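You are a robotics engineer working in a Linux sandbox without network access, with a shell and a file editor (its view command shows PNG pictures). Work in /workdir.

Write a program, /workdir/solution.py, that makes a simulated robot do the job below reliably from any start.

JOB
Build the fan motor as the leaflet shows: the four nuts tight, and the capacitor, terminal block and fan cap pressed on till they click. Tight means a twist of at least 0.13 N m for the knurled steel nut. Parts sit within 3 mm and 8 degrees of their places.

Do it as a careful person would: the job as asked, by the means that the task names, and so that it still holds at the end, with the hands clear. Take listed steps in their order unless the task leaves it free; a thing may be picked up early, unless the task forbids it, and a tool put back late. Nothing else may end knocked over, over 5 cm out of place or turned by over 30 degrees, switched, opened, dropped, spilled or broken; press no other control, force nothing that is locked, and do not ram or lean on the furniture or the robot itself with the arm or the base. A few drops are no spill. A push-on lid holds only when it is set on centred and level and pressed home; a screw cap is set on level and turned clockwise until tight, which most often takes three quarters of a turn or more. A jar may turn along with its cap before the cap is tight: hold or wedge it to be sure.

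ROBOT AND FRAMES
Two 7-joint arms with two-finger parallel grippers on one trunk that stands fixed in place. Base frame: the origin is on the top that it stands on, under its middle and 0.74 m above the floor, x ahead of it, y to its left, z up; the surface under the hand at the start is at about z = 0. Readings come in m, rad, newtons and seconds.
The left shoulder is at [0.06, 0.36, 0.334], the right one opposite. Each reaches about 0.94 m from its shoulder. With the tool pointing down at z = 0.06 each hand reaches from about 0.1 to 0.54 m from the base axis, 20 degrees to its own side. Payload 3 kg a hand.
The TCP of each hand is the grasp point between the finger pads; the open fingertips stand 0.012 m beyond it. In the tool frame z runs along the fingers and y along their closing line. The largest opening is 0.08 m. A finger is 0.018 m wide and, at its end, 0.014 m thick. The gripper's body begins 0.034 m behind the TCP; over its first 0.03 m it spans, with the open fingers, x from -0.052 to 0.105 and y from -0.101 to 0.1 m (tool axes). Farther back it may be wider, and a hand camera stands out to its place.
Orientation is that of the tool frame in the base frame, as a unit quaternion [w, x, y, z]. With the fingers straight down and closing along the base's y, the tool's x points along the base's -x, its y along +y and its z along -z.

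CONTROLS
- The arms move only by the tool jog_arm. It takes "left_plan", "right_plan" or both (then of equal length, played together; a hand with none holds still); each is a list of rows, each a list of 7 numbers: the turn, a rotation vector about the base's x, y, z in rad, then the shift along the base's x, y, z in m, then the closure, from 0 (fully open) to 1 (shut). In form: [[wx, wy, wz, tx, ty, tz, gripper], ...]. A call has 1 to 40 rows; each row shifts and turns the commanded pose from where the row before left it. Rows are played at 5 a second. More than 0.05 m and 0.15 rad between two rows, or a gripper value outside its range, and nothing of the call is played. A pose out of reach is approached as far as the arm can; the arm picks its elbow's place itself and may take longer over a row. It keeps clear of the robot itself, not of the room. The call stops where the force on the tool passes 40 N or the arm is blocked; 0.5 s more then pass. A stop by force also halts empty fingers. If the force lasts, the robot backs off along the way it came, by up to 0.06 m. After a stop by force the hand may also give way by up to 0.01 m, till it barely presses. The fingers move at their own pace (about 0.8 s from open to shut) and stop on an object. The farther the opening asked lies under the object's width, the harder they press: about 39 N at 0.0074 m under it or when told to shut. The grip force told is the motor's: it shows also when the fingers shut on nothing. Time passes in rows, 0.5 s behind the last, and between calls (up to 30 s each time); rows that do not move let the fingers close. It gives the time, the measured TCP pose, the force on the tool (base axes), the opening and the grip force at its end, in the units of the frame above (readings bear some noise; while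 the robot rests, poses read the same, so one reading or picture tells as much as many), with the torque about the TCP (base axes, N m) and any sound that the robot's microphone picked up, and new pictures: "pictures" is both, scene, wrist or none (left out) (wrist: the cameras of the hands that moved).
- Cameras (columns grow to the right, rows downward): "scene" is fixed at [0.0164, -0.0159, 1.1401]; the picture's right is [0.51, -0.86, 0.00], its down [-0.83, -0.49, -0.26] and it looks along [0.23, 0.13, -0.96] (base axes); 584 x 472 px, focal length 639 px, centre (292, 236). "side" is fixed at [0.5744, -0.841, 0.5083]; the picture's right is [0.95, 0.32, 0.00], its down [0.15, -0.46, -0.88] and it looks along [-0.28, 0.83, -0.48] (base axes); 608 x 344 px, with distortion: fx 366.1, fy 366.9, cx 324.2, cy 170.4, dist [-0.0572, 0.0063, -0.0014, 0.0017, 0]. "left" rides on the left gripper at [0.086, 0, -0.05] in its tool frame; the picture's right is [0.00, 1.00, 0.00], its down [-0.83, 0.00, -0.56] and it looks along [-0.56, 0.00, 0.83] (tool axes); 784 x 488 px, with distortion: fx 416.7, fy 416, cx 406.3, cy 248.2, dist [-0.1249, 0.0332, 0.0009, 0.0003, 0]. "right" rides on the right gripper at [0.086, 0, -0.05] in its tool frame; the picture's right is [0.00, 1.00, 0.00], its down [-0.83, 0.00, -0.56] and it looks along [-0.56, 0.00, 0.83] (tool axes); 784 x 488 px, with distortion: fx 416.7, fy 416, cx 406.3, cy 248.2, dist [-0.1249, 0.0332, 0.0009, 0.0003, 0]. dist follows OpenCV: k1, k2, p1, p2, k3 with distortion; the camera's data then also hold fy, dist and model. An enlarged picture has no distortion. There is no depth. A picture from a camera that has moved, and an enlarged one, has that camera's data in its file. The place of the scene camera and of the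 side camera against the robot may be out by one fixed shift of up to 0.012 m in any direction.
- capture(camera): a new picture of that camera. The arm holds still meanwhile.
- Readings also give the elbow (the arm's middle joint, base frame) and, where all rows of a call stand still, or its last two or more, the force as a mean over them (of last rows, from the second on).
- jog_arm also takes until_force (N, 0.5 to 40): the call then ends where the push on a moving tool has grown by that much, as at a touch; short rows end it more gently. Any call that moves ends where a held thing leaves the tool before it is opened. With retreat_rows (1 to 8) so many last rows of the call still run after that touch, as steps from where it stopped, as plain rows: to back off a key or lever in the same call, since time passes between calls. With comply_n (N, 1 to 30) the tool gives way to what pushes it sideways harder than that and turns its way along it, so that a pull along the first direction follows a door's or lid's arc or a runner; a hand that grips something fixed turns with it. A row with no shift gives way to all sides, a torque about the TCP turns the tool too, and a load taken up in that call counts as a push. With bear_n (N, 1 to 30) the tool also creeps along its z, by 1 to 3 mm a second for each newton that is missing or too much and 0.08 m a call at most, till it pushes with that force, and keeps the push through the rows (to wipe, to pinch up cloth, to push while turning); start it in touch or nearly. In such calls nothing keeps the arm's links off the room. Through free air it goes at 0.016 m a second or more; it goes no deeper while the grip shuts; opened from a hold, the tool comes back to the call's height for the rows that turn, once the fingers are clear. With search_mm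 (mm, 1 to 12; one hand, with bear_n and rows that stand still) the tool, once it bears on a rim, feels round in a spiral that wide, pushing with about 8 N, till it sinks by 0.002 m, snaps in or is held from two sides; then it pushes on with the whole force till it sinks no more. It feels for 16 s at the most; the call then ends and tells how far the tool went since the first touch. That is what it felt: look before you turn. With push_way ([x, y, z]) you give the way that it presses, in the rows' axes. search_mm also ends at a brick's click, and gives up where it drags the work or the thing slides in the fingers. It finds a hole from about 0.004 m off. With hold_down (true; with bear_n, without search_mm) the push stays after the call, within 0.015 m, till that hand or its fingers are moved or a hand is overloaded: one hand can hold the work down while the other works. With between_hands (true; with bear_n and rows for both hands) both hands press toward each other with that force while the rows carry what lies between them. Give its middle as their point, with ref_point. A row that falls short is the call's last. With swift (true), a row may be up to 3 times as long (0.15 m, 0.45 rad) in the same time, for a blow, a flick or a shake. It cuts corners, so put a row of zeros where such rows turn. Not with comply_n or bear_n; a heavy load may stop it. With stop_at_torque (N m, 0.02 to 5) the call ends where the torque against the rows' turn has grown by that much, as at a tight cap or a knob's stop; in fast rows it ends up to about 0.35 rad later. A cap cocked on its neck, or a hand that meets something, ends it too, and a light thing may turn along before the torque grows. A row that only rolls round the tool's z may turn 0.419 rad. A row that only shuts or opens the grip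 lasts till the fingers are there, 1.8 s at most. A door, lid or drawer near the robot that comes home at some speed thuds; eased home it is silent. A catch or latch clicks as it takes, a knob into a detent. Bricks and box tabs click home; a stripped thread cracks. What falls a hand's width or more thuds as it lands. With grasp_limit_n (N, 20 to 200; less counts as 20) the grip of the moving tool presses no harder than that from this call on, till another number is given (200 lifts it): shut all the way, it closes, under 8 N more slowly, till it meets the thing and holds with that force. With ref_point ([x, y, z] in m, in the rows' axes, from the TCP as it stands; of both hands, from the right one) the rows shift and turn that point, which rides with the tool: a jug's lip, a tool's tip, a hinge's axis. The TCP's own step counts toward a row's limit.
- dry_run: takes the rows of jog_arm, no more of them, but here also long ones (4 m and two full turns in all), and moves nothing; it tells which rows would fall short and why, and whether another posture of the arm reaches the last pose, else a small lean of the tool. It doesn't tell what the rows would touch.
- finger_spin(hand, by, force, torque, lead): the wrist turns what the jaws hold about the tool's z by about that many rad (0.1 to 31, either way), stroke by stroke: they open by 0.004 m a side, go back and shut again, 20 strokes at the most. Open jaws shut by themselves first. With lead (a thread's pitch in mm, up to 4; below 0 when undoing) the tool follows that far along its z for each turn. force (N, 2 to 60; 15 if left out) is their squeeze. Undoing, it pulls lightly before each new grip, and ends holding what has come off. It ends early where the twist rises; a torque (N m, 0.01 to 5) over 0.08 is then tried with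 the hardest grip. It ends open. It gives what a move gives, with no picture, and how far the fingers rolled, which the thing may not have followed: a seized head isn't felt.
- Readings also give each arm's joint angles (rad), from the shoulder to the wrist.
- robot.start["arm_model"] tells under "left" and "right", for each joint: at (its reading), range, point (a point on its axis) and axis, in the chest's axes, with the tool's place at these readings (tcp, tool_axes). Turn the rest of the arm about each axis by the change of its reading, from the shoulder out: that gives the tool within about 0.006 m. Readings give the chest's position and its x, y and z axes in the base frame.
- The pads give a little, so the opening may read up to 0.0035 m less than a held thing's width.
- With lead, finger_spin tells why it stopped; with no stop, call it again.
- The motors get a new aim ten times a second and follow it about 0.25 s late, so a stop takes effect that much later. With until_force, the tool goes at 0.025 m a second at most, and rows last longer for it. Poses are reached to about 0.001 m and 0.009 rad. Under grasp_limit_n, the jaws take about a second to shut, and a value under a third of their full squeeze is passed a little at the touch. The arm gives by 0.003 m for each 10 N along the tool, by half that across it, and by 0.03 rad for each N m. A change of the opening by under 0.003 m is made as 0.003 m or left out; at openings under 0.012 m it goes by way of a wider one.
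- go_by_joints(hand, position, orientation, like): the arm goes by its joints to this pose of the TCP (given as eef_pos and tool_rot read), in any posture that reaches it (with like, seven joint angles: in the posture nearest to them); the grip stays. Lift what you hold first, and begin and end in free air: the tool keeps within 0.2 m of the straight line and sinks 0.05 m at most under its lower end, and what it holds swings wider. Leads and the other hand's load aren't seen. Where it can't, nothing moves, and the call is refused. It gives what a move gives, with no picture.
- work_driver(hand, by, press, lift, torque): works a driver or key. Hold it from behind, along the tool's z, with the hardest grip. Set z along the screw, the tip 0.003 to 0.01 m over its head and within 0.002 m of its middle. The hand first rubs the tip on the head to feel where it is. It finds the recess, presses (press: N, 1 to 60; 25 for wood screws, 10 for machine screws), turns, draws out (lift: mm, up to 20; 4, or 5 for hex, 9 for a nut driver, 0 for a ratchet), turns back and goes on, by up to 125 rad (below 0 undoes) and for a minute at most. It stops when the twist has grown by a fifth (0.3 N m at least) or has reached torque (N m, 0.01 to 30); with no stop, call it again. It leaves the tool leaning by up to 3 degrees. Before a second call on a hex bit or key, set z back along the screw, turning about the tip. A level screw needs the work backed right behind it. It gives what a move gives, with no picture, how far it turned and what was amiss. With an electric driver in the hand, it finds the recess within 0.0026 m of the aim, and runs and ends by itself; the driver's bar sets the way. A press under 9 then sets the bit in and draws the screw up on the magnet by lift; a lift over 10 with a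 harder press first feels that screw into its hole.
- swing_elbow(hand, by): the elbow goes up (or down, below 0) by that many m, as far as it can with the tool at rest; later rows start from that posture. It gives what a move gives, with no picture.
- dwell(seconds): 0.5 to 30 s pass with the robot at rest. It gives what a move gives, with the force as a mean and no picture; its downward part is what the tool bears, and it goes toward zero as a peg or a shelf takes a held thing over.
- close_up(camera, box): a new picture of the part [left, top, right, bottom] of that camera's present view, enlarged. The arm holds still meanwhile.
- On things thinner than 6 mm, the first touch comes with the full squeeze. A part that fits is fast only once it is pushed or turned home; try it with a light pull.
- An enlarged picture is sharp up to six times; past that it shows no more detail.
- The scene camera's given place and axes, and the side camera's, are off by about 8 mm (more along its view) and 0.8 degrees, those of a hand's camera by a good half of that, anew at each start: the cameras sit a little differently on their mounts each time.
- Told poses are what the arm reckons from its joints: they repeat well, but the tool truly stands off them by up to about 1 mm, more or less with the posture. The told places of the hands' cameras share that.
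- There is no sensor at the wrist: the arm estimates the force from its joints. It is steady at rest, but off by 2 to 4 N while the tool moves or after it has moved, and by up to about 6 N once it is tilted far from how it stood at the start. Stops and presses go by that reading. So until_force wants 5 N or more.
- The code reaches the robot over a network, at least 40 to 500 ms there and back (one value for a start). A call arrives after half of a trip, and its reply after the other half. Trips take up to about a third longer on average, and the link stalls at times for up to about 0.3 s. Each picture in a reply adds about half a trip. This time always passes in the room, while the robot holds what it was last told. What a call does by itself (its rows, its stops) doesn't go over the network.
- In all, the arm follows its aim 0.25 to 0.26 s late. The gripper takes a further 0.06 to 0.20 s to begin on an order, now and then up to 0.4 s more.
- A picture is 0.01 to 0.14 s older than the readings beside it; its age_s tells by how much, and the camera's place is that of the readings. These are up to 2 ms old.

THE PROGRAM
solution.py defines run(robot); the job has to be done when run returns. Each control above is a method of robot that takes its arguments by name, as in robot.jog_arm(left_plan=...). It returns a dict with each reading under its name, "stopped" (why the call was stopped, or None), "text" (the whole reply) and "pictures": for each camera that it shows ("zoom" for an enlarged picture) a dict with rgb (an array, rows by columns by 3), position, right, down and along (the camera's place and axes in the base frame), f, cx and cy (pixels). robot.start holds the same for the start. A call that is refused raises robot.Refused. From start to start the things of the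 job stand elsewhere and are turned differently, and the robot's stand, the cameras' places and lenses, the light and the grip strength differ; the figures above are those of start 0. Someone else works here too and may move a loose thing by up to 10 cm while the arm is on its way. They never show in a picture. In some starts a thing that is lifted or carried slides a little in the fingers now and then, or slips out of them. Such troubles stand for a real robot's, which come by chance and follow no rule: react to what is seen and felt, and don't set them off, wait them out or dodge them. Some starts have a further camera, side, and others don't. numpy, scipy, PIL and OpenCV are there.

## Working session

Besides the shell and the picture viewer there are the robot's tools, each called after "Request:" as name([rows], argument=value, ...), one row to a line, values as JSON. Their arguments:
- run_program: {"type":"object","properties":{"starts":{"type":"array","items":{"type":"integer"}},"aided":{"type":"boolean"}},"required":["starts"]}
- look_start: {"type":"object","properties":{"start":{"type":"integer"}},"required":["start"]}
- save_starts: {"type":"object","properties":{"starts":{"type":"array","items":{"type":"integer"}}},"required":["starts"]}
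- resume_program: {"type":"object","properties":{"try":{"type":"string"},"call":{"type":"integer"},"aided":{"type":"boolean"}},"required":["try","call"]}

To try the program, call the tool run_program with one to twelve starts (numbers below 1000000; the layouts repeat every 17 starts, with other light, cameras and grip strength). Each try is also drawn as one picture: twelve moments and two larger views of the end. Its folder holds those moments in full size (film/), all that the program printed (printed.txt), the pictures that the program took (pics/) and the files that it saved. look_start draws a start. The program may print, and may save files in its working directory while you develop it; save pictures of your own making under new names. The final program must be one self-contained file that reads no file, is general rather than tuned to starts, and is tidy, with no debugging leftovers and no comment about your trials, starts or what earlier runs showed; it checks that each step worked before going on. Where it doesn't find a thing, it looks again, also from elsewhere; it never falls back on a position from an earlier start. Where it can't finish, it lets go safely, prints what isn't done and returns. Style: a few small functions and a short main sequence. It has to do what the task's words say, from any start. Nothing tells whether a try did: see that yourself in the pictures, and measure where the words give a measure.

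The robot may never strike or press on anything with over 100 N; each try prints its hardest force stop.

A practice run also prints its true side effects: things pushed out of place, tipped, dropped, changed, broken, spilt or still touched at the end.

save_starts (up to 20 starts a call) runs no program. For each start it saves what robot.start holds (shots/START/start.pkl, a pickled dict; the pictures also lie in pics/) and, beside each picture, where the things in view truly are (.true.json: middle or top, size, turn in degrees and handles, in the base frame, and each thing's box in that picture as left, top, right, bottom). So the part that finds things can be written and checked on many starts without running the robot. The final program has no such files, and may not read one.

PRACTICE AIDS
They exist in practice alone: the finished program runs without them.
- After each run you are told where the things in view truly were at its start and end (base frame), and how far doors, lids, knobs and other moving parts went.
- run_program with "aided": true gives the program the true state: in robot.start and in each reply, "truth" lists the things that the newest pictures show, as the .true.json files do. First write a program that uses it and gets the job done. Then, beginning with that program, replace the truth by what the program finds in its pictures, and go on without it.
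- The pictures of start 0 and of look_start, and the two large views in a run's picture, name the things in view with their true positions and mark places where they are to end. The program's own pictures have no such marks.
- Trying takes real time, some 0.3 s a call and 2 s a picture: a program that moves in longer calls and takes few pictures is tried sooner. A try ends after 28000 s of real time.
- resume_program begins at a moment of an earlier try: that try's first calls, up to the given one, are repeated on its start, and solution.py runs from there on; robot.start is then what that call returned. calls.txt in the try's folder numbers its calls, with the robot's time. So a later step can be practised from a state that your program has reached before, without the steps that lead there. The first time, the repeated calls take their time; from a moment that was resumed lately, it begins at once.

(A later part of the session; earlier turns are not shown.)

```bash
cd /workdir; cat src/h_work.py
```

```text
# ---------------------------------------------------------------- picking up and setting down

# How far the hand may lean when it takes a part; above 0 the camera rises.
LEANS = (0.2, -0.2, 0.35, -0.35, 0.5, -0.52, -0.6, 0.65, -0.68, 0.8, -0.8, 0.9, 0.97)
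TIPPING = -0.52   # the lean with which a lying part is taken to be stood up


def hand_room(tool, opening, cloud):
    """How far the hand keeps from a cloud of points; 0 if it reaches into the table."""
    boxes, points = fingers(opening) + HAND, apply(inv(tool), cloud)
    if min(apply(tool, box.corners)[:, 2].min() for box in boxes) < 0.5:
        return 0
    points = points[(abs(points - [25, 0, -55]) < [110, 135, 100]).all(axis=1)]
    return min(box.gap(points).min(initial=30) for box in boxes)


def ways_out(arm, tool, rise, slanting):
    """(cost, [top, above, clear]) ways from a tool pose: straight up till clear, on to above, and on to free air."""
    outward, ahead = (way / norm(way) for way in np.array([tool[:3, 3] - SHOULDER[arm.side], tool[:3, 0]]) * [1, 1, 0])
    legs = [(0, [shift(z=rise) @ tool] * 2, tool[:3, 2] / tool[2, 2] if tool[2, 2] < -0.64 else UP)]
    if slanting and abs(outward @ ahead) > 0.5:
        slant = UP + 0.8 * np.sign(outward @ ahead) * ahead
        legs.append((1, [shift(*(rise - 8) * slant + 8 * UP) @ tool, shift(z=8) @ tool], slant))
    for cost, (above, clear), back in legs:
        for z, out in itertools.product((210, 175, 140, 115), (0, 50)):
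            if z > above[2, 3] - 20:
                top = shift(*out * outward + max(z - above[2, 3], 0) * back) @ above
                yield cost + (210 - z) / 70 + out / 80, [top, above, clear]


def approaches(arm, tools, opening, cloud, rise, slanting=False):
    """(cost, [top, above, clear, tool]) paths to (cost, tool pose) choices; roomy, high and untried ones are cheap."""
    choices, obstacles, costs = [], cKDTree(cloud), {}
    for cost, tool in tools:
        if len(postures(arm.side, tool, 0.06)):
            near = cloud[obstacles.query_ball_point(tool[:3, 3], 260)]
            cost += sum(4 * np.exp(-16 * apart(tool, other, 60) ** 2) for other in arm.cell.failed)
            for extra, (top, above, clear) in ways_out(arm, tool, rise, slanting):
                if id(above) not in costs:
                    room = min(hand_room(at, opening(tool), near) for at in (tool, 0.7 * tool + 0.3 * above, above))
                    sight = np.linspace(apply(above, MOUNT[:3, 3]), tool[:3, 3], 15)[:-3]
                    blind = obstacles.query(sight)[0].min() < 9
                    costs[id(above)] = 6 / room + 2 * blind if room > 0.5 else np.inf
                choices.append((cost + extra + costs[id(above)], [top, above, clear, tool]))
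    return choices


def straight(tool):
    return about(tool[:3, 3], swing(tool[:3, 2], -UP)) @ tool


def leaning(tool, lean):
    """A straight grip made to lean, the lower corners of the fingertips taking the place of their middles."""
    return tool @ shift(z=12) @ spin(y=lean) @ shift(9 * np.sign(lean), 0, -12)


def side_grip(part, along, lean):
    """A tool pose on a part that does not stand, the camera being on the side of one of the part's directions."""
    along = part.frame[:3, :3] @ along
    across = np.cross(UP, along) / norm(np.cross(UP, along))
    frame = shift(*part.middle)
    frame[:3, :3] = np.c_[along, across, np.cross(along, across)]
    points = apply(inv(frame), part.cloud)
    low, high = points.min(axis=0), points.max(axis=0)
    place = max(high[0] - 11, low[0] + 17) if lean == TIPPING else -8 * lean
    return frame @ shift(place, 0, max(max(low[2], -frame[2, 3]) + 17, high[2] - 18)) @ spin(y=-lean) @ spin(x=np.pi)


def upright_grips(part):
    frame = part.frame if part.kind.facings else shift(*part.frame[:3, 3]) @ swing(UP, part.frame[:3, 2])
    facings = [(0, facing) for facing in part.kind.facings or yaws(32)]
    facings += [(6, facing) for facing in yaws(2, np.pi / 2) if part.name == "block"]
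    tools = [(cost, frame @ shift(z=part.kind.grip) @ facing @ DOWN) for cost, facing in facings]
    return tools + [(cost + 2.5 + 2 * abs(lean), leaning(tool, lean)) for cost, tool in tools for lean in LEANS]


def tipping_grips(part):
    upward = part.face(part.frame[2, :3])
    first = UP if not upward[2] else np.array([1.0, 0, 0])
    sides = [first, -first, np.cross(first, upward), np.cross(upward, first)]
    good = 4 if upward[2] else 1 + part.kind.reversible
    return [(0 if lean == TIPPING and rank < good else 6 + 2 * abs(lean) + (rank > 1), side_grip(part, side, lean))
            for rank, side in enumerate(sides) for lean in (0, *LEANS)]


def grips(part, plain=False):
    """The (cost, tool pose) of the ways to take a part; the plain ones cost nothing."""
    tools = upright_grips(part) if part.frame[2, 2] > 0.7 else tipping_grips(part)
    return [(cost, tool) for cost, tool in tools if not (plain and cost)]


def width_at(part, in_hand):
    points = apply(in_hand, part.shape.cloud)
    return 2 * abs(points[(abs(points[:, 0]) < 10) & (points[:, 2] < 11.5), 1]).max(initial=0)


def opening_for(part, tool):
    return min(width_at(part, inv(tool) @ part.frame) + 16, FULL_OPENING)


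def pick_choices(arm, part, plain):
    tools, cloud = grips(part, plain), arm.cell.obstacles(but=part)
    rise = 60 + max(part.cloud[:, 2].max() - tools[0][1][2, 3], 0)
    return approaches(arm, tools, lambda tool: opening_for(part, tool), cloud, rise, not plain and part.name != "rotor")


def refine(arm, part, pictures, reach):
    """Fits a part's pose to the earlier pictures and a new one."""
    pictures.append(look(arm, part.middle, part.shape.radius + reach))
    frame, score = locate(part.shape, [part.frame], pictures, reach, (1.5, 1.5, 1.5, 0.06, 0.06, 0.06))
    if score > 0.3:
        part.frame = frame
    elif pictures[-1].clear_share(part.shape, frame) > 0.5 and likeness(pictures[-1], part.kind, frame) < 0.3:
        raise Trouble(f"the {part.name} is not where it was")
    if part.frame[2, 2] > np.cos(0.03):
        part.stand(UP)


def aim(arm, tools, planned, opening, part):
    """Of some tool poses the one that was planned for, provided that it is still near that and has room."""
    tool = min(tools, key=lambda other: apart(other, planned, 200))
    if norm(turn_of(tool @ inv(planned))) > 0.25 or hand_room(tool, opening, arm.cell.obstacles(part)) <= 0:
        raise Trouble(f"the {part.name} needs another approach")
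    return tool


def close_on(arm, part):
    """Grips a part; the fingers centre it and turn it square to their pads."""
    if part.kind.reversible and part.frame[:3, 2] @ arm.tool[:3, 2] > 0:
        part.frame = part.frame @ about(part.shape.middle, INVERTED)
    in_hand = inv(arm.tool) @ part.frame
    across, middle = in_hand[:3, :3] @ part.face(in_hand[1, :3]), apply(in_hand, part.shape.middle)
    in_hand = shift(y=-middle[1]) @ about(middle, swing(across, (0, 1, 0))) @ in_hand
    arm.grip(0, grasp_limit_n=40)
    if abs(arm.gap + 1 - width_at(part, in_hand)) > 4:
        raise Trouble(f"the fingers missed the {part.name}")
    part.upward = UP if part.frame[2, 2] > -0.7 else part.face(np.cross(UP, arm.tool[:3, 1]) @ part.frame[:3, :3])
    part.in_hand, part.attempts, arm.load = in_hand, 0, part


def pick(arm, part, path):
    top, above, clear, planned = path
    above, clear = (shift(*(stop - planned)[:3, 3]) for stop in (above, clear))
    pictures = [look(arm, part.middle, part.shape.radius + 15)]
    if not recognise(part, pictures[0], 0.9):
        arm.cell.lose(part)
        raise Trouble(f"the {part.name} is gone from its place")
    arm.opening = opening_for(part, planned)
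    arm.move(above @ aim(arm, [tool for _, tool in grips(part)], planned, arm.opening, part))
    refine(arm, part, pictures, 5)
    tool = aim(arm, [tool for _, tool in grips(part)], planned, arm.opening, part)
    if arm.slide(above @ tool, clear @ tool, tool, pace=5, until_force=8):
        arm.slide(shift(z=1.5) @ arm.tool, pace=2)
    if arm.distance(tool) > 8:
        raise Trouble(f"the fingers met something on the way to the {part.name}")
    refine(arm, part, pictures, 3)
    close_on(arm, part)
    arm.move(clear @ tool, above @ tool, pace=10)
    arm.move(top)


def check_load(arm):
    """Looks at the part in the hand, and takes note if it has slid."""
    part = arm.load
    picture = look(arm, apply(arm.tool @ part.in_hand, part.shape.middle), part.shape.radius + 8)
    for swings in ([0], [0, *spaced(-1.2, 1.2, 0.08)]):
        frames = [arm.tool @ spin(y=swing) @ part.in_hand for swing in swings]
        frame, score = locate(part.shape, frames, [picture], 10, (1.5, 1.5, 1.5, 0.04, 0.04, 0.04))
        if score > 0.5:
            break
    if score < 0.35 and likeness(picture, part.kind, frame) < 0.45:
        raise Trouble(f"the {part.name} is not seen in the hand")
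    seen = inv(arm.tool) @ frame
    if norm(apply(seen - part.in_hand, [(0, 0, 0), (0, 0, part.shape.height)]), axis=1).max() > 1.5:
        part.in_hand = seen
    part.in_hand[1, 3] = seen[1, 3]


def free_spots(cell, radius):
    """A few flat places with room round them, near the middle of the table and not too near the robot."""
    room, near = cKDTree(cell.obstacles()).query(cell.flat)[0], np.maximum(210 - cell.flat[:, 0], 0)
    costs = norm(cell.flat - [250, -40, 3], axis=1) / 120 - np.minimum(room, 110) / 40 + near / 30
    spots = []
    for k in np.argsort(costs):
        if room[k] > radius + 10 and all(norm(cell.flat[k] - other) > 70 for other in spots):
            spots.append(cell.flat[k])
    return spots[:5]


def resting_tools(part, place, upward):
    """The (cost, tool pose) with which a held part rests on a place, one of its directions up or nearly so."""
    up, tools = part.in_hand[:3, :3] @ upward, []
    tilt = np.arctan2(up[0], -up[2])
    slacks = (0, 0.1, 0.2) if part.shape.height < 50 and abs(tilt) > 0.5 else (0,)
    for slack, yaw in itertools.product(slacks if abs(up[1]) < 0.3 else (), yaws(12)):
        tool = shift(*place[:2]) @ yaw @ spin(y=np.sign(tilt) * slack - tilt) @ spin(x=np.pi)
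        lowest = apply(tool @ part.in_hand, part.shape.cloud)[:, 2].min()
        tools.append((slack * part.shape.height ** 2 / 100, shift(z=-lowest) @ tool))
    return tools


def next_grip_cost(cell, part, tool, upward, cloud):
    """How hard it is to take a part with a good grip, once it has been set down from a tool pose."""
    if upward[2] and not part.kind.facings:
        return 0
    resting, obstacles = Part(part.name, shift(z=1) @ tool @ part.in_hand), cKDTree(cloud)
    resting.stand(upward)
    tools = grips(resting, plain=True)
    return min(15, *[arm.least_cost(approaches(arm, tools, lambda _: 45, cloud, 60), obstacles) for arm in cell.arms])


def set_down_choices(arm):
    """The direction of the load that is to be up, and paths to free spots: stood up if the hand can tilt that far."""
    cell, part = arm.cell, arm.load
    cloud, spots = cell.obstacles(), free_spots(cell, part.shape.radius)
    for upward in (part.upward, part.face(part.frame[2, :3])):
        tools = [(cost + rank / 2 + next_grip_cost(cell, part, tool, upward, cloud), tool)
                 for rank, place in enumerate(spots) for cost, tool in resting_tools(part, place, upward)
                 if len(postures(arm.side, tool, 0.06))]
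        tools += [(20, part.frame @ inv(part.in_hand))] * (upward is not part.upward)
        choices = approaches(arm, tools, lambda tool: arm.gap + 16, cloud, 50)
        if arm.least_cost(choices, cKDTree(cloud)) < np.inf:
            break
    return upward, choices


def set_down(arm):
    """Puts the load on a free spot, or else back where it was."""
    part, (upward, choices) = arm.load, set_down_choices(arm)
    top, above, _, planned = arm.reach(choices)
    arm.move(above)
    check_load(arm)
    tools = [tool for _, tool in resting_tools(part, planned[:3, 3], upward)] + [part.frame @ inv(part.in_hand)]
    tool = aim(arm, tools, planned, arm.gap, part)
    arm.move(shift(z=12) @ tool, pace=15)
    arm.slide(shift(z=-2) @ tool, pace=1, until_force=6)
    arm.unload().stand(upward)
    arm.grip(arm.gap + 16)
    arm.move(above, pace=10)
    arm.opening = FULL_OPENING
    arm.move(top)


def withdraw(arm):
    """Gets the hand back into free air the way it came, letting go of what is stuck."""
    top, above, clear = (stop[:3, 3] for stop in (3 * (arm.path or [arm.tool]))[:3])
    for attempt in range(4):
        try:
            if attempt == 2 and arm.load and arm.distance(arm.cell.base.frame) < 160:
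                arm.unload()
            if not arm.load:
                arm.grip(max(arm.gap + 6, arm.opening))
            rise = clear[2] - arm.tool[2, 3]
            if rise < 2 or not arm.slide(shift(z=rise) @ arm.tool, pace=5, until_force=12):
                stops = [above, top] if arm.tool[2, 3] < above[2] - 5 else [top]
                arm.move(*[shift(*stop - arm.tool[:3, 3]) @ arm.tool for stop in stops], pace=15)
                return arm.load or arm.grip(FULL_OPENING)
        except Trouble:
            continue


def rise_clear(arm):
    arm.move(shift(z=max(arm.path[0][2, 3] - arm.tool[2, 3], 10)) @ arm.tool, pace=15)


# ---------------------------------------------------------------- fitting

def seated(cell, step, in_hand):
    """The tool poses at which the hand stops with a part."""
    seat = cell.base.frame @ shift(z=step.short) @ step.seat
    return [seat @ turn @ inv(in_hand) for turn in yaws(KINDS[step.name].symmetry or 24)]


def seat_choices(arm, step, part, in_hand):
    tools = [(0, tool) for tool in seated(arm.cell, step, in_hand)]
    opening = width_at(part, in_hand) + 3
    return approaches(arm, tools, lambda tool: opening, arm.cell.obstacles(part), step.entry + 15)


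def check_base(arm, pictures):
    """Fits the base's pose to the earlier pictures and a new one."""
    cell, first = arm.cell, not pictures
    pictures.append(look(arm, cell.base.middle - 20 * UP, 85))
    if not locate_base(cell, pictures, *((45, 0.36) if first else (6, 0))) and first:
        cell.lose(cell.base)
        raise Trouble("the base has been moved")


def lower(arm, step, tool):
    """Lowers the load into its place, feeling for the opening where it catches."""
    def to_go():
        return arm.tool[2, 3] - tool[2, 3]

    arm.slide(shift(z=step.entry + 1) @ tool, shift(z=-1) @ tool, pace=2, until_force=7)
    for _ in range(4):
        stuck_at = max(step.slack, to_go() - 2)
        if to_go() > step.slack:
            arm.stay(3, bear_n=8, push_way=[0, 0, -1])
        if to_go() > stuck_at:
            arm.stay(2, bear_n=10, search_mm=3, push_way=[0, 0, -1])
        if not step.slack < to_go() <= stuck_at:
            break
        arm.slide(shift(z=-to_go() - 1) @ arm.tool, pace=2, until_force=7)
    if to_go() > step.slack:
        raise Trouble(f"the {step.name} does not go in")


def let_go(arm, step, play=4):
    part, seat = arm.unload(), arm.cell.base.frame @ step.seat
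    part.frame, part.built = seat @ spin(z=np.arctan2(*(inv(seat) @ part.frame)[1::-1, 0])), True
    arm.cell.placed[step] = part
    arm.grip(arm.gap + play)


def drop(arm, step):
    """Lets a part fall into a place that is too narrow for the fingers round it, and pushes it home."""
    let_go(arm, step)
    rise_clear(arm)
    mend(arm.cell, step)


def press(arm, step):
    """Presses harder and harder till the part clicks."""
    for force in (12, 17, 22, 27, 30, None):
        if "snap" in arm.heard or "click" in arm.heard:
            return let_go(arm, step)
        if force:
            arm.stay(5, bear_n=force)
    raise Trouble(f"the {step.name} did not click")


def stroke(arm, back, forth):
    """Rolls the open hand back round a nut, grips the nut and turns it clockwise, following it down."""
    def rolls(angle, closure):
        count = int(abs(angle) / 0.415) + 1
        return [[*map(float, arm.tool[:3, 2] * angle / count), 0, 0, 0, closure]] * count

    start, ajar = arm.tool, 1 - arm.opening / FULL_OPENING
    rows = [[0, 0, 0, 0, 0, -forth * PITCH / 2000 / np.pi, ajar]] + rolls(-back, ajar) + rolls(0, ajar) + rolls(0, 1)
    stopped = arm.command("jog_arm", **{f"{arm.side}_plan": rows + rolls(forth, 1) + rolls(0, ajar)})["stopped"]
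    if stopped or arm.distance(start) > 5:
        raise Trouble(stopped or "the hand has left the nut")


def run_down(arm, angle):
    """Turns a nut by long, quick strokes, if the arm has room for them."""
    middle = SENSE[arm.side][6] * (arm.joints[6] - LIMITS[:, 6].mean())
    sweep = [arm.tool @ spin(z=roll - middle) for roll in (middle, 0, -2.2, 0, 2.2)]
    if len(arm.trace(arm.joints[None], 0, sweep, cKDTree(arm.cell.obstacles()))[0]):
        for back in [middle + 2.2] + [4.4] * (int(angle / 4.4) - 1):
            stroke(arm, back, 4.4)
        arm.move(arm.tool @ spin(z=-2.2))


def tighten(arm):
    """Spins a nut on till the twist rises, and gives it a last turn with the hardest grip."""
    for _ in range(6):
        stopped = arm.command("finger_spin", hand=arm.side, by=10, force=35, torque=0.17, lead=PITCH)["stopped"]
        if stopped and "twist" in stopped:
            return stroke(arm, 0.8, 0.8)
        if stopped:
            raise Trouble(stopped)
    raise Trouble("the nut does not get tight")


def screw(arm, step):
    """Lets go of a nut on its stud, sets the hand straight over it and spins it down."""
    place = apply(arm.tool @ arm.load.in_hand, arm.load.kind.grip * UP)
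    tool = shift(*place - arm.tool[:3, 3]) @ straight(arm.tool)
    let_go(arm, step, 8)
    if arm.distance(tool) > 1.2 or arm.tool[2, 2] > -np.cos(0.03):
        arm.slide(shift(z=3) @ tool, tool, pace=2)
    run_down(arm, 36)
    tighten(arm)


def proud(arm, part):
    """How far a built part is seen to stand over its place, its tilt counted in."""
    picture = look(arm, part.middle + 4 * UP, part.shape.radius + 10)
    doubt = (0.4, 0.4, 3, 0.04, 0.04, 0.04)
    frame, score = max((fit(part.shape, shift(z=z) @ part.frame, [picture], doubt, (12, 8, 5, 3, 2, 2))
                        for z in range(0, 13, 2)), key=lambda trial: trial[1])
    change = inv(part.frame) @ frame
    return (score > 0.5) * (change[2, 3] + 15 * np.hypot(*change[:2, 2]))


def inspect(arm, step):
    """Leaves a part that has been put in place, and makes sure that it sits; one that has clicked does."""
    part = arm.cell.placed[step]
    arm.move(shift(z=max(part.shape.height - part.kind.grip, 0) + 45) @ arm.tool, pace=10)
    if step.finish is not press and proud(arm, part) > 3:
        raise Trouble(f"the {part.name} stands proud")
    arm.cell.done.append(step)
    arm.opening = FULL_OPENING
    rise_clear(arm)


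def mend(cell, step):
    """Goes back to a part that has been put in place: spins a nut on, pushes any other home with the fingertips."""
    part, cloud = cell.placed[step], cell.obstacles(cell.placed[step])
    rim = norm(part.shape.cloud[part.shape.cloud[:, 2] == part.shape.height, :2], axis=1).min()
    height, opening = (part.kind.grip, 26) if step.finish is screw else (part.shape.height + 12, 2 * rim + 2)
    tools = [(0, part.frame @ shift(z=height) @ facing @ DOWN) for facing in yaws(24)]
    choices = {arm: approaches(arm, tools, lambda _: opening, cloud, 60) for arm in cell.arms}
    arm = min(cell.arms, key=lambda arm: arm.least_cost(choices[arm], cKDTree(cloud)) - 2 * (arm is cell.at_work))
    cell.call_on(arm)
    _, above, _, planned = arm.reach(choices[arm])
    arm.opening = opening
    arm.move(above)
    check_base(arm, [])
    tool = shift(*(part.frame - planned)[:2, 3]) @ planned
    arm.move(shift(z=30) @ tool)
    lower(arm, replace(step, entry=8, slack=3), tool)
    if step.finish is screw:
        tighten(arm)


def install(arm, step):
    cell, part, pictures = arm.cell, arm.load, []
    part.attempts += 1
    planned = arm.reach(seat_choices(arm, step, part, part.in_hand))[-1]
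    for last in (False, True):
        check_load(arm)
        check_base(arm, pictures)
        tool = aim(arm, seated(cell, step, part.in_hand), planned, arm.gap, part)
        if not last:
            arm.move(shift(z=step.entry + 8) @ tool)
    arm.heard = ""
    lower(arm, step, tool)
    step.finish(arm, step)


def pick_options(cell, step, parts, plain):
    """(cost, arm, part, paths) of the ways to pick up one of some parts, counting in how well the arm can fit it."""
    options, obstacles, sample = [], cKDTree(cell.obstacles()), Part(step.name, UPRIGHT)
    in_hand = inv(shift(z=sample.kind.grip) @ [*sample.kind.facings, UPRIGHT][0] @ DOWN)
    for arm in cell.arms:
        fitting = min(arm.least_cost(seat_choices(arm, step, sample, in_hand), obstacles), 8)
        for part in parts:
            choices, to_fit = pick_choices(arm, part, plain), part.name == step.name and part.frame[2, 2] > 0.7
            cost = arm.least_cost(choices, obstacles, 5 if plain else 40) + to_fit * fitting
            options.append((cost + 0.4 * (arm is not cell.at_work), arm, part, choices))
    return sorted((option for option in options if option[0] < np.inf), key=lambda option: option[0])


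def take_part(cell, step):
    """Picks up a part for a step, with a plain grip if that is easy; failing that, a part that is in its way."""
    def span(part):
        return min(norm((part.middle - other.middle)[:2]) for other in wanted)

    loose = [part for part in cell.parts if part.kind.grip and not part.built]
    wanted = [part for part in loose if part.name == step.name]
    in_the_way = [[part] for part in sorted(loose, key=span) if 0 < span(part) < 140]
    for parts, plain in itertools.product([wanted] + in_the_way, (True, False)):
        for _, arm, part, choices in pick_options(cell, step, parts, plain):
            try:
                cell.call_on(arm)
                path = arm.reach(choices)
            except OutOfReach:
                continue
            return pick(arm, part, path)
    raise Trouble(f"the {step.name} is out of reach")


def can_fit(arm, step):
    """Whether the load is the part for a step, and is held well for it."""
    part, most_lean = arm.load, 0.22 if step.finish in (screw, press) else 0.85
    return (part.name == step.name and -part.in_hand[2, 2] > np.cos(most_lean) and part.attempts < 3
            and arm.least_cost(seat_choices(arm, step, part, part.in_hand), cKDTree(arm.cell.obstacles())) < np.inf)


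def advance(cell, step):
    """Takes a part and fits it; if that cannot be done yet, sets it down to be taken anew."""
    if step in cell.placed:
        mend(cell, step)
    else:
        if not cell.at_work.load:
            take_part(cell, step)
        if not can_fit(cell.at_work, step):
            return set_down(cell.at_work)
        install(cell.at_work, step)
    inspect(cell.at_work, step)


def build(cell, step):
    """Carries out one step; where something goes amiss, the next attempt is made another way."""
    reason = f"the {step.name} could not be brought to its place"
    for amiss in [cell.failed] + [arm.shunned for arm in cell.arms]:
        amiss.clear()
    for _ in range(20):
        while cell.lost:
            find_again(cell, cell.lost.pop(0))
        try:
            advance(cell, step)
        except (Trouble, cell.robot.Refused) as trouble:
            reason, arm = str(trouble), cell.at_work
            arm.shunned.append(arm.aimed)
            cell.failed += (arm.path or [])[-1:]
            withdraw(arm)
        if step in cell.done:
            return
    raise Trouble(reason)


def stand_clear(cell):
    arm = cell.at_work or cell.arms[0]
    for action in [set_down] * bool(arm.load) + [withdraw, Arm.rest]:
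        try:
            action(arm)
        except (Trouble, cell.robot.Refused) as trouble:
            print(f"While standing clear: {trouble}.")


# ---------------------------------------------------------------- the job

@dataclass(eq=False)
class Step:
    name: str
    place: tuple               # of the part's bottom on the base
    entry: float               # how far over the hand's stop the part is still free
    finish: object = let_go
    short: float = 0           # how far short of the place the hand stops
    slack: float = 3           # how much higher it may stop, the finish or the part's weight doing the rest
    yaw: float = 0

    @property
    def seat(self):
        return shift(*self.place) @ spin(z=self.yaw)


STEPS = [
    Step("bearing", (*AXIS, 17), 7.5, drop, short=9.3),
    Step("stator", (*AXIS, 18), 20),
    Step("rotor", (*AXIS, 15), 48),
    *[Step("sleeve", (*stud, 12), 70, slack=10) for stud in STUDS],
    Step("shield", (*AXIS, 68), 50, yaw=np.pi / 4),
    Step("bearing", (*AXIS, 79), 35.5, short=3.5),
    *[Step("nut", (*stud, 73), 5, screw, short=5, slack=1.5) for stud in STUDS],
    Step("block", (*HEADER, 14.8), 8, press, slack=5),
    Step("capacitor", (*SOCKET, 12), 12.5, press, slack=9),
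    Step("fan", (*AXIS, 94), 25),
    Step("cap", (*AXIS, 109.5), 9, press, slack=4),
]


def run(robot):
    cell = Cell(robot)
    try:
        survey(cell)
        for step in STEPS:
            build(cell, step)
        print("The fan motor is built.")
    except (Trouble, robot.Refused) as trouble:
        print(f"Stopped: {trouble}. Not fitted: {', '.join(step.name for step in STEPS if step not in cell.done)}.")
    stand_clear(cell)
```

```bash
cd /workdir; cat src/a_geo.py src/b_solid.py src/c_arm.py
```

```text
"""Builds the fan motor with two arms and their hand cameras. Lengths are in mm, poses are 4 x 4 matrices."""
import heapq
import itertools
from dataclasses import dataclass, replace

import cv2
import numpy as np
from scipy.spatial import cKDTree
from scipy.spatial.distance import cdist
from scipy.spatial.transform import Rotation

inv = np.linalg.inv
norm = np.linalg.norm
UP = np.array([0.0, 0.0, 1.0])


class Trouble(Exception):
    """A step did not go as planned."""


class OutOfReach(Trouble):
    """An arm has no free way to a pose."""


# ---------------------------------------------------------------- poses

def pose(place=(0, 0, 0), turn=(0, 0, 0)):
    matrix = np.eye(4)
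    matrix[:3, :3] = Rotation.from_rotvec(turn).as_matrix()
    matrix[:3, 3] = place
    return matrix


def shift(x=0.0, y=0.0, z=0.0):
    return pose((x, y, z))


def spin(x=0.0, y=0.0, z=0.0):
    return pose(turn=(x, y, z))


def apply(matrix, points):
    return np.asarray(points) @ matrix[:3, :3].T + matrix[:3, 3]


def turn_of(matrix):
    return Rotation.from_matrix(matrix[:3, :3]).as_rotvec()


def apart(first, second, unit):
    """The angle between two poses plus their distance in the given unit."""
    return norm(turn_of(first @ inv(second))) + norm((first - second)[:3, 3]) / unit


def wrap(angle):
    return (angle + np.pi) % (2 * np.pi) - np.pi


def yaws(count, first=0.0):
    return [spin(z=first + 2 * np.pi * k / count) for k in range(count)]


def about(point, turn):
    return shift(*point) @ turn @ shift(*-point)


def swing(way, goal):
    """The shortest turn that takes one direction to another."""
    axis = np.cross(way, goal)
    return pose(turn=axis * np.arctan2(norm(axis), np.dot(way, goal)) / (norm(axis) + 1e-12))


def level(frame, z):
    return shift(*frame[:2, 3], z) @ spin(z=np.arctan2(frame[1, 0], frame[0, 0]))


DOWN = spin(y=np.pi)

# ---------------------------------------------------------------- arm kinematics

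SHOULDER = {"left": np.array([60, 360, 334.0]), "right": np.array([60, -360, 334.0])}
SENSE = {"left": np.array([-1, 1, -1, 1, -1, 1, -1]), "right": np.ones(7)}
LIMITS = np.array([[-2.86, -1.72, -2.86, 0.11, -2.86, -0.57, -3.64], [2.86, 1.72, 2.86, 3.03, 2.86, 3.12, 2.07]])
LINKS = np.array([[0, 0, 0], [0, 0, 0], [0, 0, 316], [82.5, 0, 0], [-82.5, 0, 384], [0, 0, 0], [-88, 0, 207]])


def turns(axis, angles):
    return Rotation.from_rotvec(np.outer(angles, np.eye(3)[axis])).as_matrix()


def link_frames(side, joints):
    """Origin and axes of each link for many postures; the last link is the tool."""
    angles = np.atleast_2d(joints) * SENSE[side]
    place, axes, frames = SHOULDER[side], np.eye(3), []
    for i, link in enumerate(LINKS):
        place = place + axes @ link + np.zeros((len(angles), 3))
        axes = axes @ turns(1 if i % 2 else 2, angles[:, i])
        frames.append((place, axes))
    return frames


def limit_margin(joints):
    return np.minimum(joints - LIMITS[0], LIMITS[1] - joints).min(axis=-1)


def postures(side, tool, step=0.04):
    """All postures that reach a tool pose, sampled along the last joint."""
    q7 = np.tile(np.arange(*LIMITS[:, 6], step), 2) * SENSE[side][6]
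    branch = np.repeat([1, -1], len(q7) // 2)
    wrist_axes = tool[:3, :3] @ turns(2, -q7)
    back = np.einsum("nji,nj->ni", wrist_axes, SHOULDER[side] - tool[:3, 3] + wrist_axes @ LINKS[6])
    upper, lower = np.hypot(82.5, 316), np.hypot(82.5, 384)
    with np.errstate(invalid="ignore"):
        q4 = np.arccos(((back ** 2).sum(1) - upper ** 2 - lower ** 2) / (2 * upper * lower))
        q4 += np.arctan2(82.5, 316) + np.arctan2(82.5, 384)
        across = 82.5 - 82.5 * np.cos(q4) + 316 * np.sin(q4)
        along = -384 - 82.5 * np.sin(q4) - 316 * np.cos(q4)
        q6 = np.arctan2(-back[:, 0], back[:, 2]) + branch * np.arccos(along / np.hypot(back[:, 0], back[:, 2]))
    q6 = wrap(q6 - 1.3) + 1.3
    q5 = np.arctan2(-back[:, 1] / across, (np.cos(q6) * back[:, 0] + np.sin(q6) * back[:, 2]) / across)
    tail, wrist_axes = np.c_[q4, q5, q6, q7][np.isfinite(q5)], wrist_axes[np.isfinite(q5)]
    if not len(tail):
        return np.zeros((0, 7))
    r = wrist_axes @ turns(1, -tail[:, 2]) @ turns(2, -tail[:, 1]) @ turns(1, -tail[:, 0])
    found = [np.c_[np.arctan2(s * r[:, 1, 2], s * r[:, 0, 2]), s * np.arccos(r[:, 2, 2].clip(-1, 1)),
                   np.arctan2(s * r[:, 2, 1], -s * r[:, 2, 0]), tail] for s in (1, -1)]
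    joints = np.vstack(found) * SENSE[side]
    return joints[limit_margin(joints) > 0]


def follow(side, joints, tool):
    """The postures that many postures turn into when the tool is jogged to a nearby pose."""
    for _ in range(4):
        frames = link_frames(side, joints)
        tip, axes = frames[-1]
        hinges = [turned[:, :, 1 if i % 2 else 2] * SENSE[side][i] for i, (_, turned) in enumerate(frames)]
        rates = np.stack([np.c_[np.cross(hinge, tip - place) / 300, hinge]
                          for hinge, (place, _) in zip(hinges, frames)], axis=-1)
        twist = Rotation.from_matrix(tool[:3, :3] @ axes.transpose(0, 2, 1)).as_rotvec()
        error = np.c_[(tool[:3, 3] - tip) / 300, twist]
        joints = joints + (np.linalg.pinv(rates, 1e-3) @ error[..., None])[..., 0]
    return joints, norm(error, axis=1) < 0.003


def between(start, goal, pace, turn_pace=0.12):
    """Evenly spaced poses after start up to goal."""
    step, turn = goal[:3, 3] - start[:3, 3], turn_of(goal @ inv(start))
    count = int(max(1, np.ceil(norm(step) / pace), np.ceil(norm(turn) / turn_pace)))
    origin = shift(*-start[:3, 3]) @ start
    return [pose(start[:3, 3] + step * k / count, turn * k / count) @ origin for k in range(1, count + 1)]


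# ---------------------------------------------------------------- solids

def spaced(low, high, step):
    return np.linspace(low, high, int(np.ceil((high - low) / step)) + 1)


def slab(start, way, low, high):
    """The stretch of start + t * way that lies between low and high."""
    with np.errstate(divide="ignore", invalid="ignore"):
        first, second = (low - start) / way, (high - start) / way
    return np.fmin(first, second), np.fmax(first, second)


class Box:
    def __init__(self, x, y, z):
        self.low, self.high = np.array([x, y, z], float).T
        self.corners = np.array(list(itertools.product(x, y, z)), float)

    def cloud(self, step):
        grid = np.stack(np.meshgrid(*[spaced(*ends, step) for ends in zip(self.low, self.high)]), -1).reshape(-1, 3)
        return grid[((grid == self.low) | (grid == self.high)).any(axis=1)]

    def gap(self, points):
        beyond = np.maximum(self.low - points, points - self.high)
        return norm(np.maximum(beyond, 0), axis=-1) + np.minimum(beyond.max(axis=-1), 0)

    def hides(self, points, eye):
        enter, leave = slab(points, eye - points, self.low + 0.3, self.high - 0.3)
        return np.maximum(enter.max(axis=1), 0) < np.minimum(leave.min(axis=1), 1)


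class Tube:
    def __init__(self, z, outer, inner=0.0, at=(0, 0)):
        self.z, self.outer, self.inner, self.at = z, outer, inner, np.array(at, float)

    def cloud(self, step):
        rims = [(self.outer, z) for z in spaced(*self.z, step)]
        rims += [(r, z) for r in spaced(self.inner, self.outer, step)[:-1] for z in self.z]
        return np.array([(*self.at + r * np.array([np.cos(a), np.sin(a)]), z) for r, z in rims
                         for a in spaced(0, 2 * np.pi, min(1.0, step / max(r, 1)))[1:]])

    def hides(self, points, eye):
        start, way = points[:, :2] - self.at, (eye - points)[:, :2]
        enter, leave = slab(points[:, 2], eye[2] - points[:, 2], self.z[0] + 0.3, self.z[1] - 0.3)
        square = (way ** 2).sum(axis=1) + 1e-9
        nearest = -(start * way).sum(axis=1) / square
        half = np.sqrt(np.maximum(nearest ** 2 - ((start ** 2).sum(axis=1) - (self.outer - 0.3) ** 2) / square, 0))
        enter, leave = np.maximum(enter, nearest - half).clip(0, 1), np.minimum(leave, nearest + half).clip(0, 1)
        widest = np.maximum(*[norm(start + t[:, None] * way, axis=1) for t in (enter, leave)])
        return (enter < leave) & (widest > (self.inner + 0.3 if self.inner else -1))


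def cloud_of(solids, step):
    return np.vstack([solid.cloud(step) for solid in solids])


def fingers(opening):
    """The fingers in the tool frame."""
    spans = [((-9, 9), 14.2, (-3, 12)), ((-10, 10), 20, (-11, -3)), ((-10.5, 10.5), 26, (-34, -11))]
    return [Box(x, sorted([s * opening / 2, s * (opening / 2 + thick)]), z) for x, thick, z in spans for s in (1, -1)]


HAND = [Box((-22, 22), (-102, 102), (-50, -34)), Box((-26, 26), (-104, 104), (-72, -50)),
        Box((-32, 32), (-104, 104), (-127, -72)), Box((-52, -20), (-17, 17), (-82, -44)),
        Box((67, 92), (-13, 13), (-84, -47)), Box((92, 106), (-13, 13), (-84, -53)), Box((20, 70), (-6, 6), (-100, -65))]

# Balls that cover the arm: link, place in that link (of the right arm; the left one is its mirror image), radius.
BALLS = np.array(
    [(0, 0, 0, z, 62) for z in (-170, -110)] + [(0, 0, y, 0, 60) for y in (-75, 0, 75)]
    + [(1, 0, 0, z, 62) for z in (110, 180, 250)] + [(3, 0, y, 0, 58) for y in (-58, 0, 58)]
    + [(3, -82, 0, z, 58) for z in (70, 160)]
    + [(4, 0, 50, -180, 44), (4, 0, 85, -120, 34), (4, 0, 92, -65, 36), (4, 0, 80, 0, 52), (4, 0, 5, 0, 54)]
    + [(5, -88, 0, z, 50) for z in (-32, 15, 65)]
    + [(6, 0, y, -66, 40) for y in (-72, -36, 0, 36, 72)]
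    + [(6, 90, 0, -64, 21), (6, 58, 0, -80, 24), (6, -32, 0, -48, 34)]
    + [(6, 0, y, -8, 22) for y in (-42, 0, 42)], float)
RADII, ELBOW_BALL, TRUNK_BALLS, ARM_BALLS = BALLS[:, 4], 9, slice(0, 5), slice(5, 21)
BULKY_BALLS, MOVING_BALLS, WRIST_BALLS = slice(5, -3), slice(5, None), slice(14, None)


def ball_places(side, joints):
    origins, axes = (np.stack(each, axis=1)[:, BALLS[:, 0].astype(int)] for each in zip(*link_frames(side, joints)))
    return origins + np.einsum("nbij,bj->nbi", axes, BALLS[:, 1:4] * [1, SENSE[side][0], 1])


def own_gaps(places):
    """How far an arm's wrist and hand keep from its own trunk."""
    spans = norm(places[:, WRIST_BALLS, None] - places[:, None, TRUNK_BALLS], axis=-1)
    return (spans - RADII[WRIST_BALLS, None] - RADII[TRUNK_BALLS]).min(axis=(1, 2))


def arm_gaps(places, other_places):
    """How far an arm keeps from the other one."""
    spans = cdist(places.reshape(-1, 3), other_places).reshape(len(places), len(BALLS), len(BALLS))
    return (spans - (RADII[:, None] + RADII)).min(axis=(1, 2))


def column_gaps(places):
    """How far an arm keeps from the room that the robot keeps free round the columns under its shoulders."""
    x, y, z = np.moveaxis(places[:, BULKY_BALLS], -1, 0)
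    beside = np.hypot(x - x.clip(-5, 52), abs(y) - 360) - 92
    return (np.hypot(beside.clip(0), (z - 140).clip(0)) - RADII[BULKY_BALLS]).min(axis=1)


def room_cloud(leaflet=None):
    """The robot's stand and the room, which is laid out round the leaflet; the tightest case while that is unknown."""
    frames = [shift(470, y) for y in (-120, 0, 120)] if leaflet is None else [level(leaflet, 0)]
    x, left, right = frames[0][0, 3], frames[0][1, 3] + 610, frames[-1][1, 3] - 660
    stand = [Tube((0, 60), 58), Box((-82, 85), (-32, 32), (88, 117))]
    stand += [Tube((z, z + 100), 28, at=(-0.16 * (z - 60), 0)) for z in range(60, 800, 100)]
    stand += [Tube((0, 140), 92, at=(x0, y0)) for x0 in (52, -5) for y0 in (360, -360)]
    walls = [Box((x + 180, x + 180), (right - 300, left), (0, 800)), Box((-400, x + 180), (left, left), (0, 800)),
             Box((-400, x - 200), (right, right), (0, 800)), Box((x - 60, x + 180), (right, left), (585, 620)),
             Box((x + 10, x + 180), (right, left), (555, 555)),
             Box((-400, x - 90), (max(left - 90, 445), left), (435, 480))]
    board = np.array([(0.58 * z - 8, y, z) for z in spaced(0, 280, 7) for y in spaced(-218, 218, 7)])
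    cloth = Box((0, 180), (-520, -240), (0, 140)).cloud(8)
    return np.vstack([cloud_of(stand, 8), cloud_of(walls, 25)] + [apply(f, np.vstack([board, cloth])) for f in frames])


# ---------------------------------------------------------------- moving the arms

FULL_OPENING = 80
JOINT_WEIGHTS = np.array([1, 1, 1, 1, 1.8, 1, 0.4])
MOUNT = shift(86, 0, -50) @ spin(y=np.radians(-34)) @ spin(z=np.pi / 2)


class Arm:
    """One arm with its gripper and its camera."""

    def __init__(self, cell, side, reply):
        self.cell, self.side = cell, side
        self.opening, self.load, self.heard = FULL_OPENING, None, ""
        self.path, self.aimed, self.shunned = None, None, []
        self.take_readings(reply)
        self.lens, self.parked = reply["pictures"][side], ball_places(side, self.joints)[0]
        mount = inv(self.tool) @ camera_pose(self.lens)
        self.told_mount = MOUNT if abs(mount - MOUNT).max() < 2 else mount
        self.mount_error, self.calibrated = np.eye(4), False

    def take_readings(self, reply):
        place, turn, self.joints, gap = (np.array(reply[f"{self.side}_{name}"], float)
                                         for name in ("eef_pos", "tool_rot", "joint angles", "finger_gap"))
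        self.tool, self.gap = pose(1000 * place, Rotation.from_quat(np.roll(turn, -1)).as_rotvec()), 1000 * gap

    def command(self, control, **arguments):
        reply = getattr(self.cell.robot, control)(**arguments)
        self.take_readings(reply)
        self.heard += str(reply.get("heard", ""))
        if self.load and self.gap < 3:
            self.cell.lose(self.unload())
            raise Trouble("a part slipped out of the fingers")
        return reply

    def unload(self):
        part, self.load = self.load, None
        part.frame, part.in_hand = self.tool @ part.in_hand, None
        return part

    @property
    def other(self):
        return next(arm for arm in self.cell.arms if arm is not self)

    def jog(self, steps, **options):
        """Plays (turn, shift) steps and tells why the call was stopped, if it was."""
        rows = [[*map(float, turn), *map(float, np.divide(step, 1000)), 1 - self.opening / FULL_OPENING]
                for turn, step in steps]
        return self.command("jog_arm", **{f"{self.side}_plan": rows}, **options)["stopped"]

    def stay(self, rows=1, **options):
        return self.jog([((0, 0, 0), (0, 0, 0))] * rows, **options)

    def slide(self, *goals, pace, **options):
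        """Moves straight from pose to pose, pace mm a row."""
        tools = [self.tool]
        for goal in goals:
            tools += between(tools[-1], goal, pace)
        steps = [(turn_of(b @ inv(a)), b[:3, 3] - a[:3, 3]) for a, b in zip(tools, tools[1:])]
        for first in range(0, len(steps), 40):
            stopped = self.jog(steps[first:first + 40], **options)
            if stopped:
                return stopped
        return None

    def distance(self, goal):
        return norm(self.tool[:3, 3] - goal[:3, 3])

    def move(self, *goals, pace=30):
        """Moves straight from pose to pose through free air."""
        for poses in (goals, goals[-1:]):
            stopped = self.slide(*poses, pace=pace)
            if stopped and (self.load or "left the tool" not in stopped):
                raise Trouble(stopped)
            if self.distance(goals[-1]) < 4:
                return
        raise Trouble(f"the {self.side} hand fell short")

    def grip(self, opening, **options):
        self.opening = float(np.clip(opening, 0, FULL_OPENING))
        self.stay(**options)

    def body_gap(self, places):
        """How far the arm's balls keep from the robot itself."""
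        return np.min([arm_gaps(places, self.other.parked) - 8, own_gaps(places), column_gaps(places)], axis=0)

    def clearance(self, joints, obstacles, whole_hand):
        """How far postures keep from the obstacles, from the table and from the robot itself."""
        places, moving = ball_places(self.side, joints), MOVING_BALLS if whole_hand else ARM_BALLS
        gaps = [(obstacles.query(places[:, moving], distance_upper_bound=90)[0] - RADII[moving]).min(axis=1),
                (places[:, moving, 2] - RADII[moving]).min(axis=1) - 6, self.body_gap(places) - 8 * whole_hand]
        if whole_hand and self.load:
            tip, axes = link_frames(self.side, joints)[-1]
            load = tip[:, None] + apply(self.load.in_hand, self.load.shape.hull) @ axes.transpose(0, 2, 1)
            gaps += [obstacles.query(load, distance_upper_bound=30)[0].min(axis=1), load[..., 2].min(axis=1)]
        return np.min(gaps, axis=0)

    def way_is_free(self, start, goal, obstacles):
        joints = np.linspace(start, goal, int(abs(goal - start).max() / 0.06) + 3)
        heights = link_frames(self.side, joints)[-1][0][:, 2]
        if heights.min() < min(heights[0], heights[-1], 180) - 20:
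            return False
        gaps = self.clearance(joints, obstacles, True)
        return bool(gaps.min() >= min(25, gaps[0] - 2, gaps[-1] - 2))

    def vias(self, goal, obstacles):
        """Free postures scattered round the way to the goal, half of them drawn towards an upright one."""
        random, upright = np.random.default_rng(len(self.shunned)), np.array([-0.2, 0, 2.55, 0, 0.8])
        vias = self.joints + random.uniform(-0.1, 1.1, (1600, 1)) * (goal - self.joints)
        vias[::2, 1:6] += random.uniform(0.4, 1, (800, 1)) * (upright - vias[::2, 1:6])
        vias += random.normal(size=(1600, 7)) * random.uniform(0.05, 0.6, (1600, 1))
        vias = vias[(limit_margin(vias) > 0.1) & (link_frames(self.side, vias)[-1][0][:, 2] > 150)]
        gaps = self.clearance(vias, obstacles, True)
        costs = norm(vias - self.joints, axis=1) + norm(vias - goal, axis=1) + np.maximum(30 - gaps, 0) / 8
        return vias[gaps > 14][costs[gaps > 14][:300].argsort()]

    def route(self, goal, obstacles):
        """Postures that lead to the goal by straight lines of the joints; trees of ways grow from both ends."""
        if self.way_is_free(self.joints, goal, obstacles):
            return [goal]
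        trees = [[self.joints]], [[goal]]
        for via in self.vias(goal, obstacles):
            for tree in trees:
                near = tree[:1] + sorted(tree[1:], key=lambda way: norm(way[-1] - via))[:2]
                tree += itertools.islice((way + [via] for way in near if self.way_is_free(way[-1], via, obstacles)), 1)
            forth, back = trees[0][-1], trees[1][-1]
            if forth[-1] is back[-1]:
                return forth[1:] + back[-2::-1]
        return None

    def travel(self, start, goal):
        """Goes from posture to posture in hops that are short enough to be taken straight."""
        length, tool = norm((goal - start) * JOINT_WEIGHTS), np.eye(4)
        (tool[:3, 3],), (tool[:3, :3],) = link_frames(self.side, goal)[-1]
        if length < 1.3:
            try:
                stopped = self.command("go_by_joints", hand=self.side, position=(tool[:3, 3] / 1000).tolist(),
                                       orientation=np.roll(Rotation.from_matrix(tool[:3, :3]).as_quat(), 1).tolist(),
                                       like=goal.tolist())["stopped"]
                if stopped:
                    raise Trouble(stopped)
                return
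            except self.cell.robot.Refused:
                if length < 0.2:
                    return self.move(tool)
        self.travel(start, (start + goal) / 2)
        self.travel((start + goal) / 2, goal)

    def strain(self, joints, obstacles):
        """Low for an upright, relaxed posture that keeps well away from the robot itself; endless for a barred one."""
        places, margin = ball_places(self.side, joints), limit_margin(joints)
        strain = (0.5 * abs(joints[:, 2]) + 0.5 * abs(joints[:, 4]) + (660 - places[:, ELBOW_BALL, 2]) / 500
                  + 4 * np.maximum(0.3 - margin, 0) + np.maximum(30 - self.body_gap(places), 0) ** 2 / 60)
        return np.where((margin > 0.03) & (self.clearance(joints, obstacles, False) > 6), strain, np.inf)

    def postures_at(self, tool, obstacles):
        """A choice of postures that reach a tool pose, most of them easy ones, and their strain."""
        joints = postures(self.side, tool)
        strain = self.strain(joints, obstacles) if len(joints) else np.zeros(0)
        ranks = strain.argsort()[:np.isfinite(strain).sum()]
        chosen = np.r_[ranks[:20:2], ranks[20::len(ranks) // 20 + 1]]
        return joints[chosen], strain[chosen]

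    def trace(self, joints, strain, path, obstacles):
        """Of some postures those that can be jogged along a path, as they are at its end, and their greatest strain."""
        for tool in [tool for a, b in zip(path, path[1:]) for tool in between(a, b, 40, 0.3)]:
            if len(joints):
                joints, reached = follow(self.side, joints, tool)
                strain = np.maximum(strain, self.strain(joints, obstacles))
                joints, strain = (each[reached & np.isfinite(strain)] for each in (joints, strain))
        return joints, strain

    def effort(self, joints, obstacles):
        """The cost of going to postures; those round which something has gone amiss are shunned."""
        amiss = sum(2 * np.exp(-3 * norm((joints - other) * JOINT_WEIGHTS, axis=1) ** 2) for other in self.shunned)
        free = (limit_margin(joints) > 0.09) & (self.clearance(joints, obstacles, True) > 10)
        return np.where(free, 0.1 * norm(joints - self.joints, axis=1) + amiss, np.inf)

    def plans(self, choices, obstacles, limit=40):
        """From (cost, path) choices, yields the (cost, path, first posture) that the arm can carry out, best first.

        The paths are traced from their ends, where the arm has the least room, and a leg at a time.
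        """
        traced, queue = {}, sorted((cost, k, len(path), None) for k, (cost, path) in enumerate(choices))
        while queue and queue[0][0] < limit:
            bound, k, legs, posture = heapq.heappop(queue)
            cost, path = choices[k]
            if not legs:
                yield bound, path, posture
                continue
            tool, later = path[legs - 1], path[legs:legs + 1]
            if id(tool) not in traced:
                traced[id(tool)] = (self.trace(*traced[id(later[0])], later + [tool], obstacles) if later
                                    else self.postures_at(tool, obstacles))
            joints, strain = traced[id(tool)]
            if len(joints):
                costs = cost + strain + (self.effort(joints, obstacles) if legs == 1 else 0)
                heapq.heappush(queue, (costs.min(), k, legs - 1, joints[costs.argmin()]))

    def least_cost(self, choices, obstacles, limit=40):
        return next(self.plans(choices, obstacles, limit), [np.inf])[0]

    def reach(self, choices):
        """Goes to the first pose of the best path that can be had, and returns that path."""
        obstacles = cKDTree(self.cell.obstacles())
        for _ in range(4):
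            for _, path, self.aimed in itertools.islice(self.plans(choices, obstacles), 1):
                route = self.route(self.aimed, obstacles)
                if route:
                    self.path = None
                    for start, goal in zip([self.joints, *route], route):
                        self.travel(start, goal)
                    self.path = path
                    return path
                self.shunned.append(self.aimed)
        raise OutOfReach(f"out of the {self.side} arm's reach")

    def rest(self):
        """Makes room for the other arm."""
        outward = -SENSE[self.side][0]
        choices = [(2 * (0.9 - bearing) + out / 200, [shift(*SHOULDER[self.side][:2]) @ spin(z=outward * bearing)
                                                      @ shift(out, 0, 250) @ DOWN])
                   for bearing in spaced(-0.15, 0.9, 0.15) for out in (310, 390)]
        self.reach(choices)
        self.parked = ball_places(self.side, self.joints)[0]


def camera_pose(data):
    axes = np.c_[data["right"], data["down"], data["along"]]
    return pose(np.array(data["position"]) * 1000, Rotation.from_matrix(axes).as_rotvec())
```

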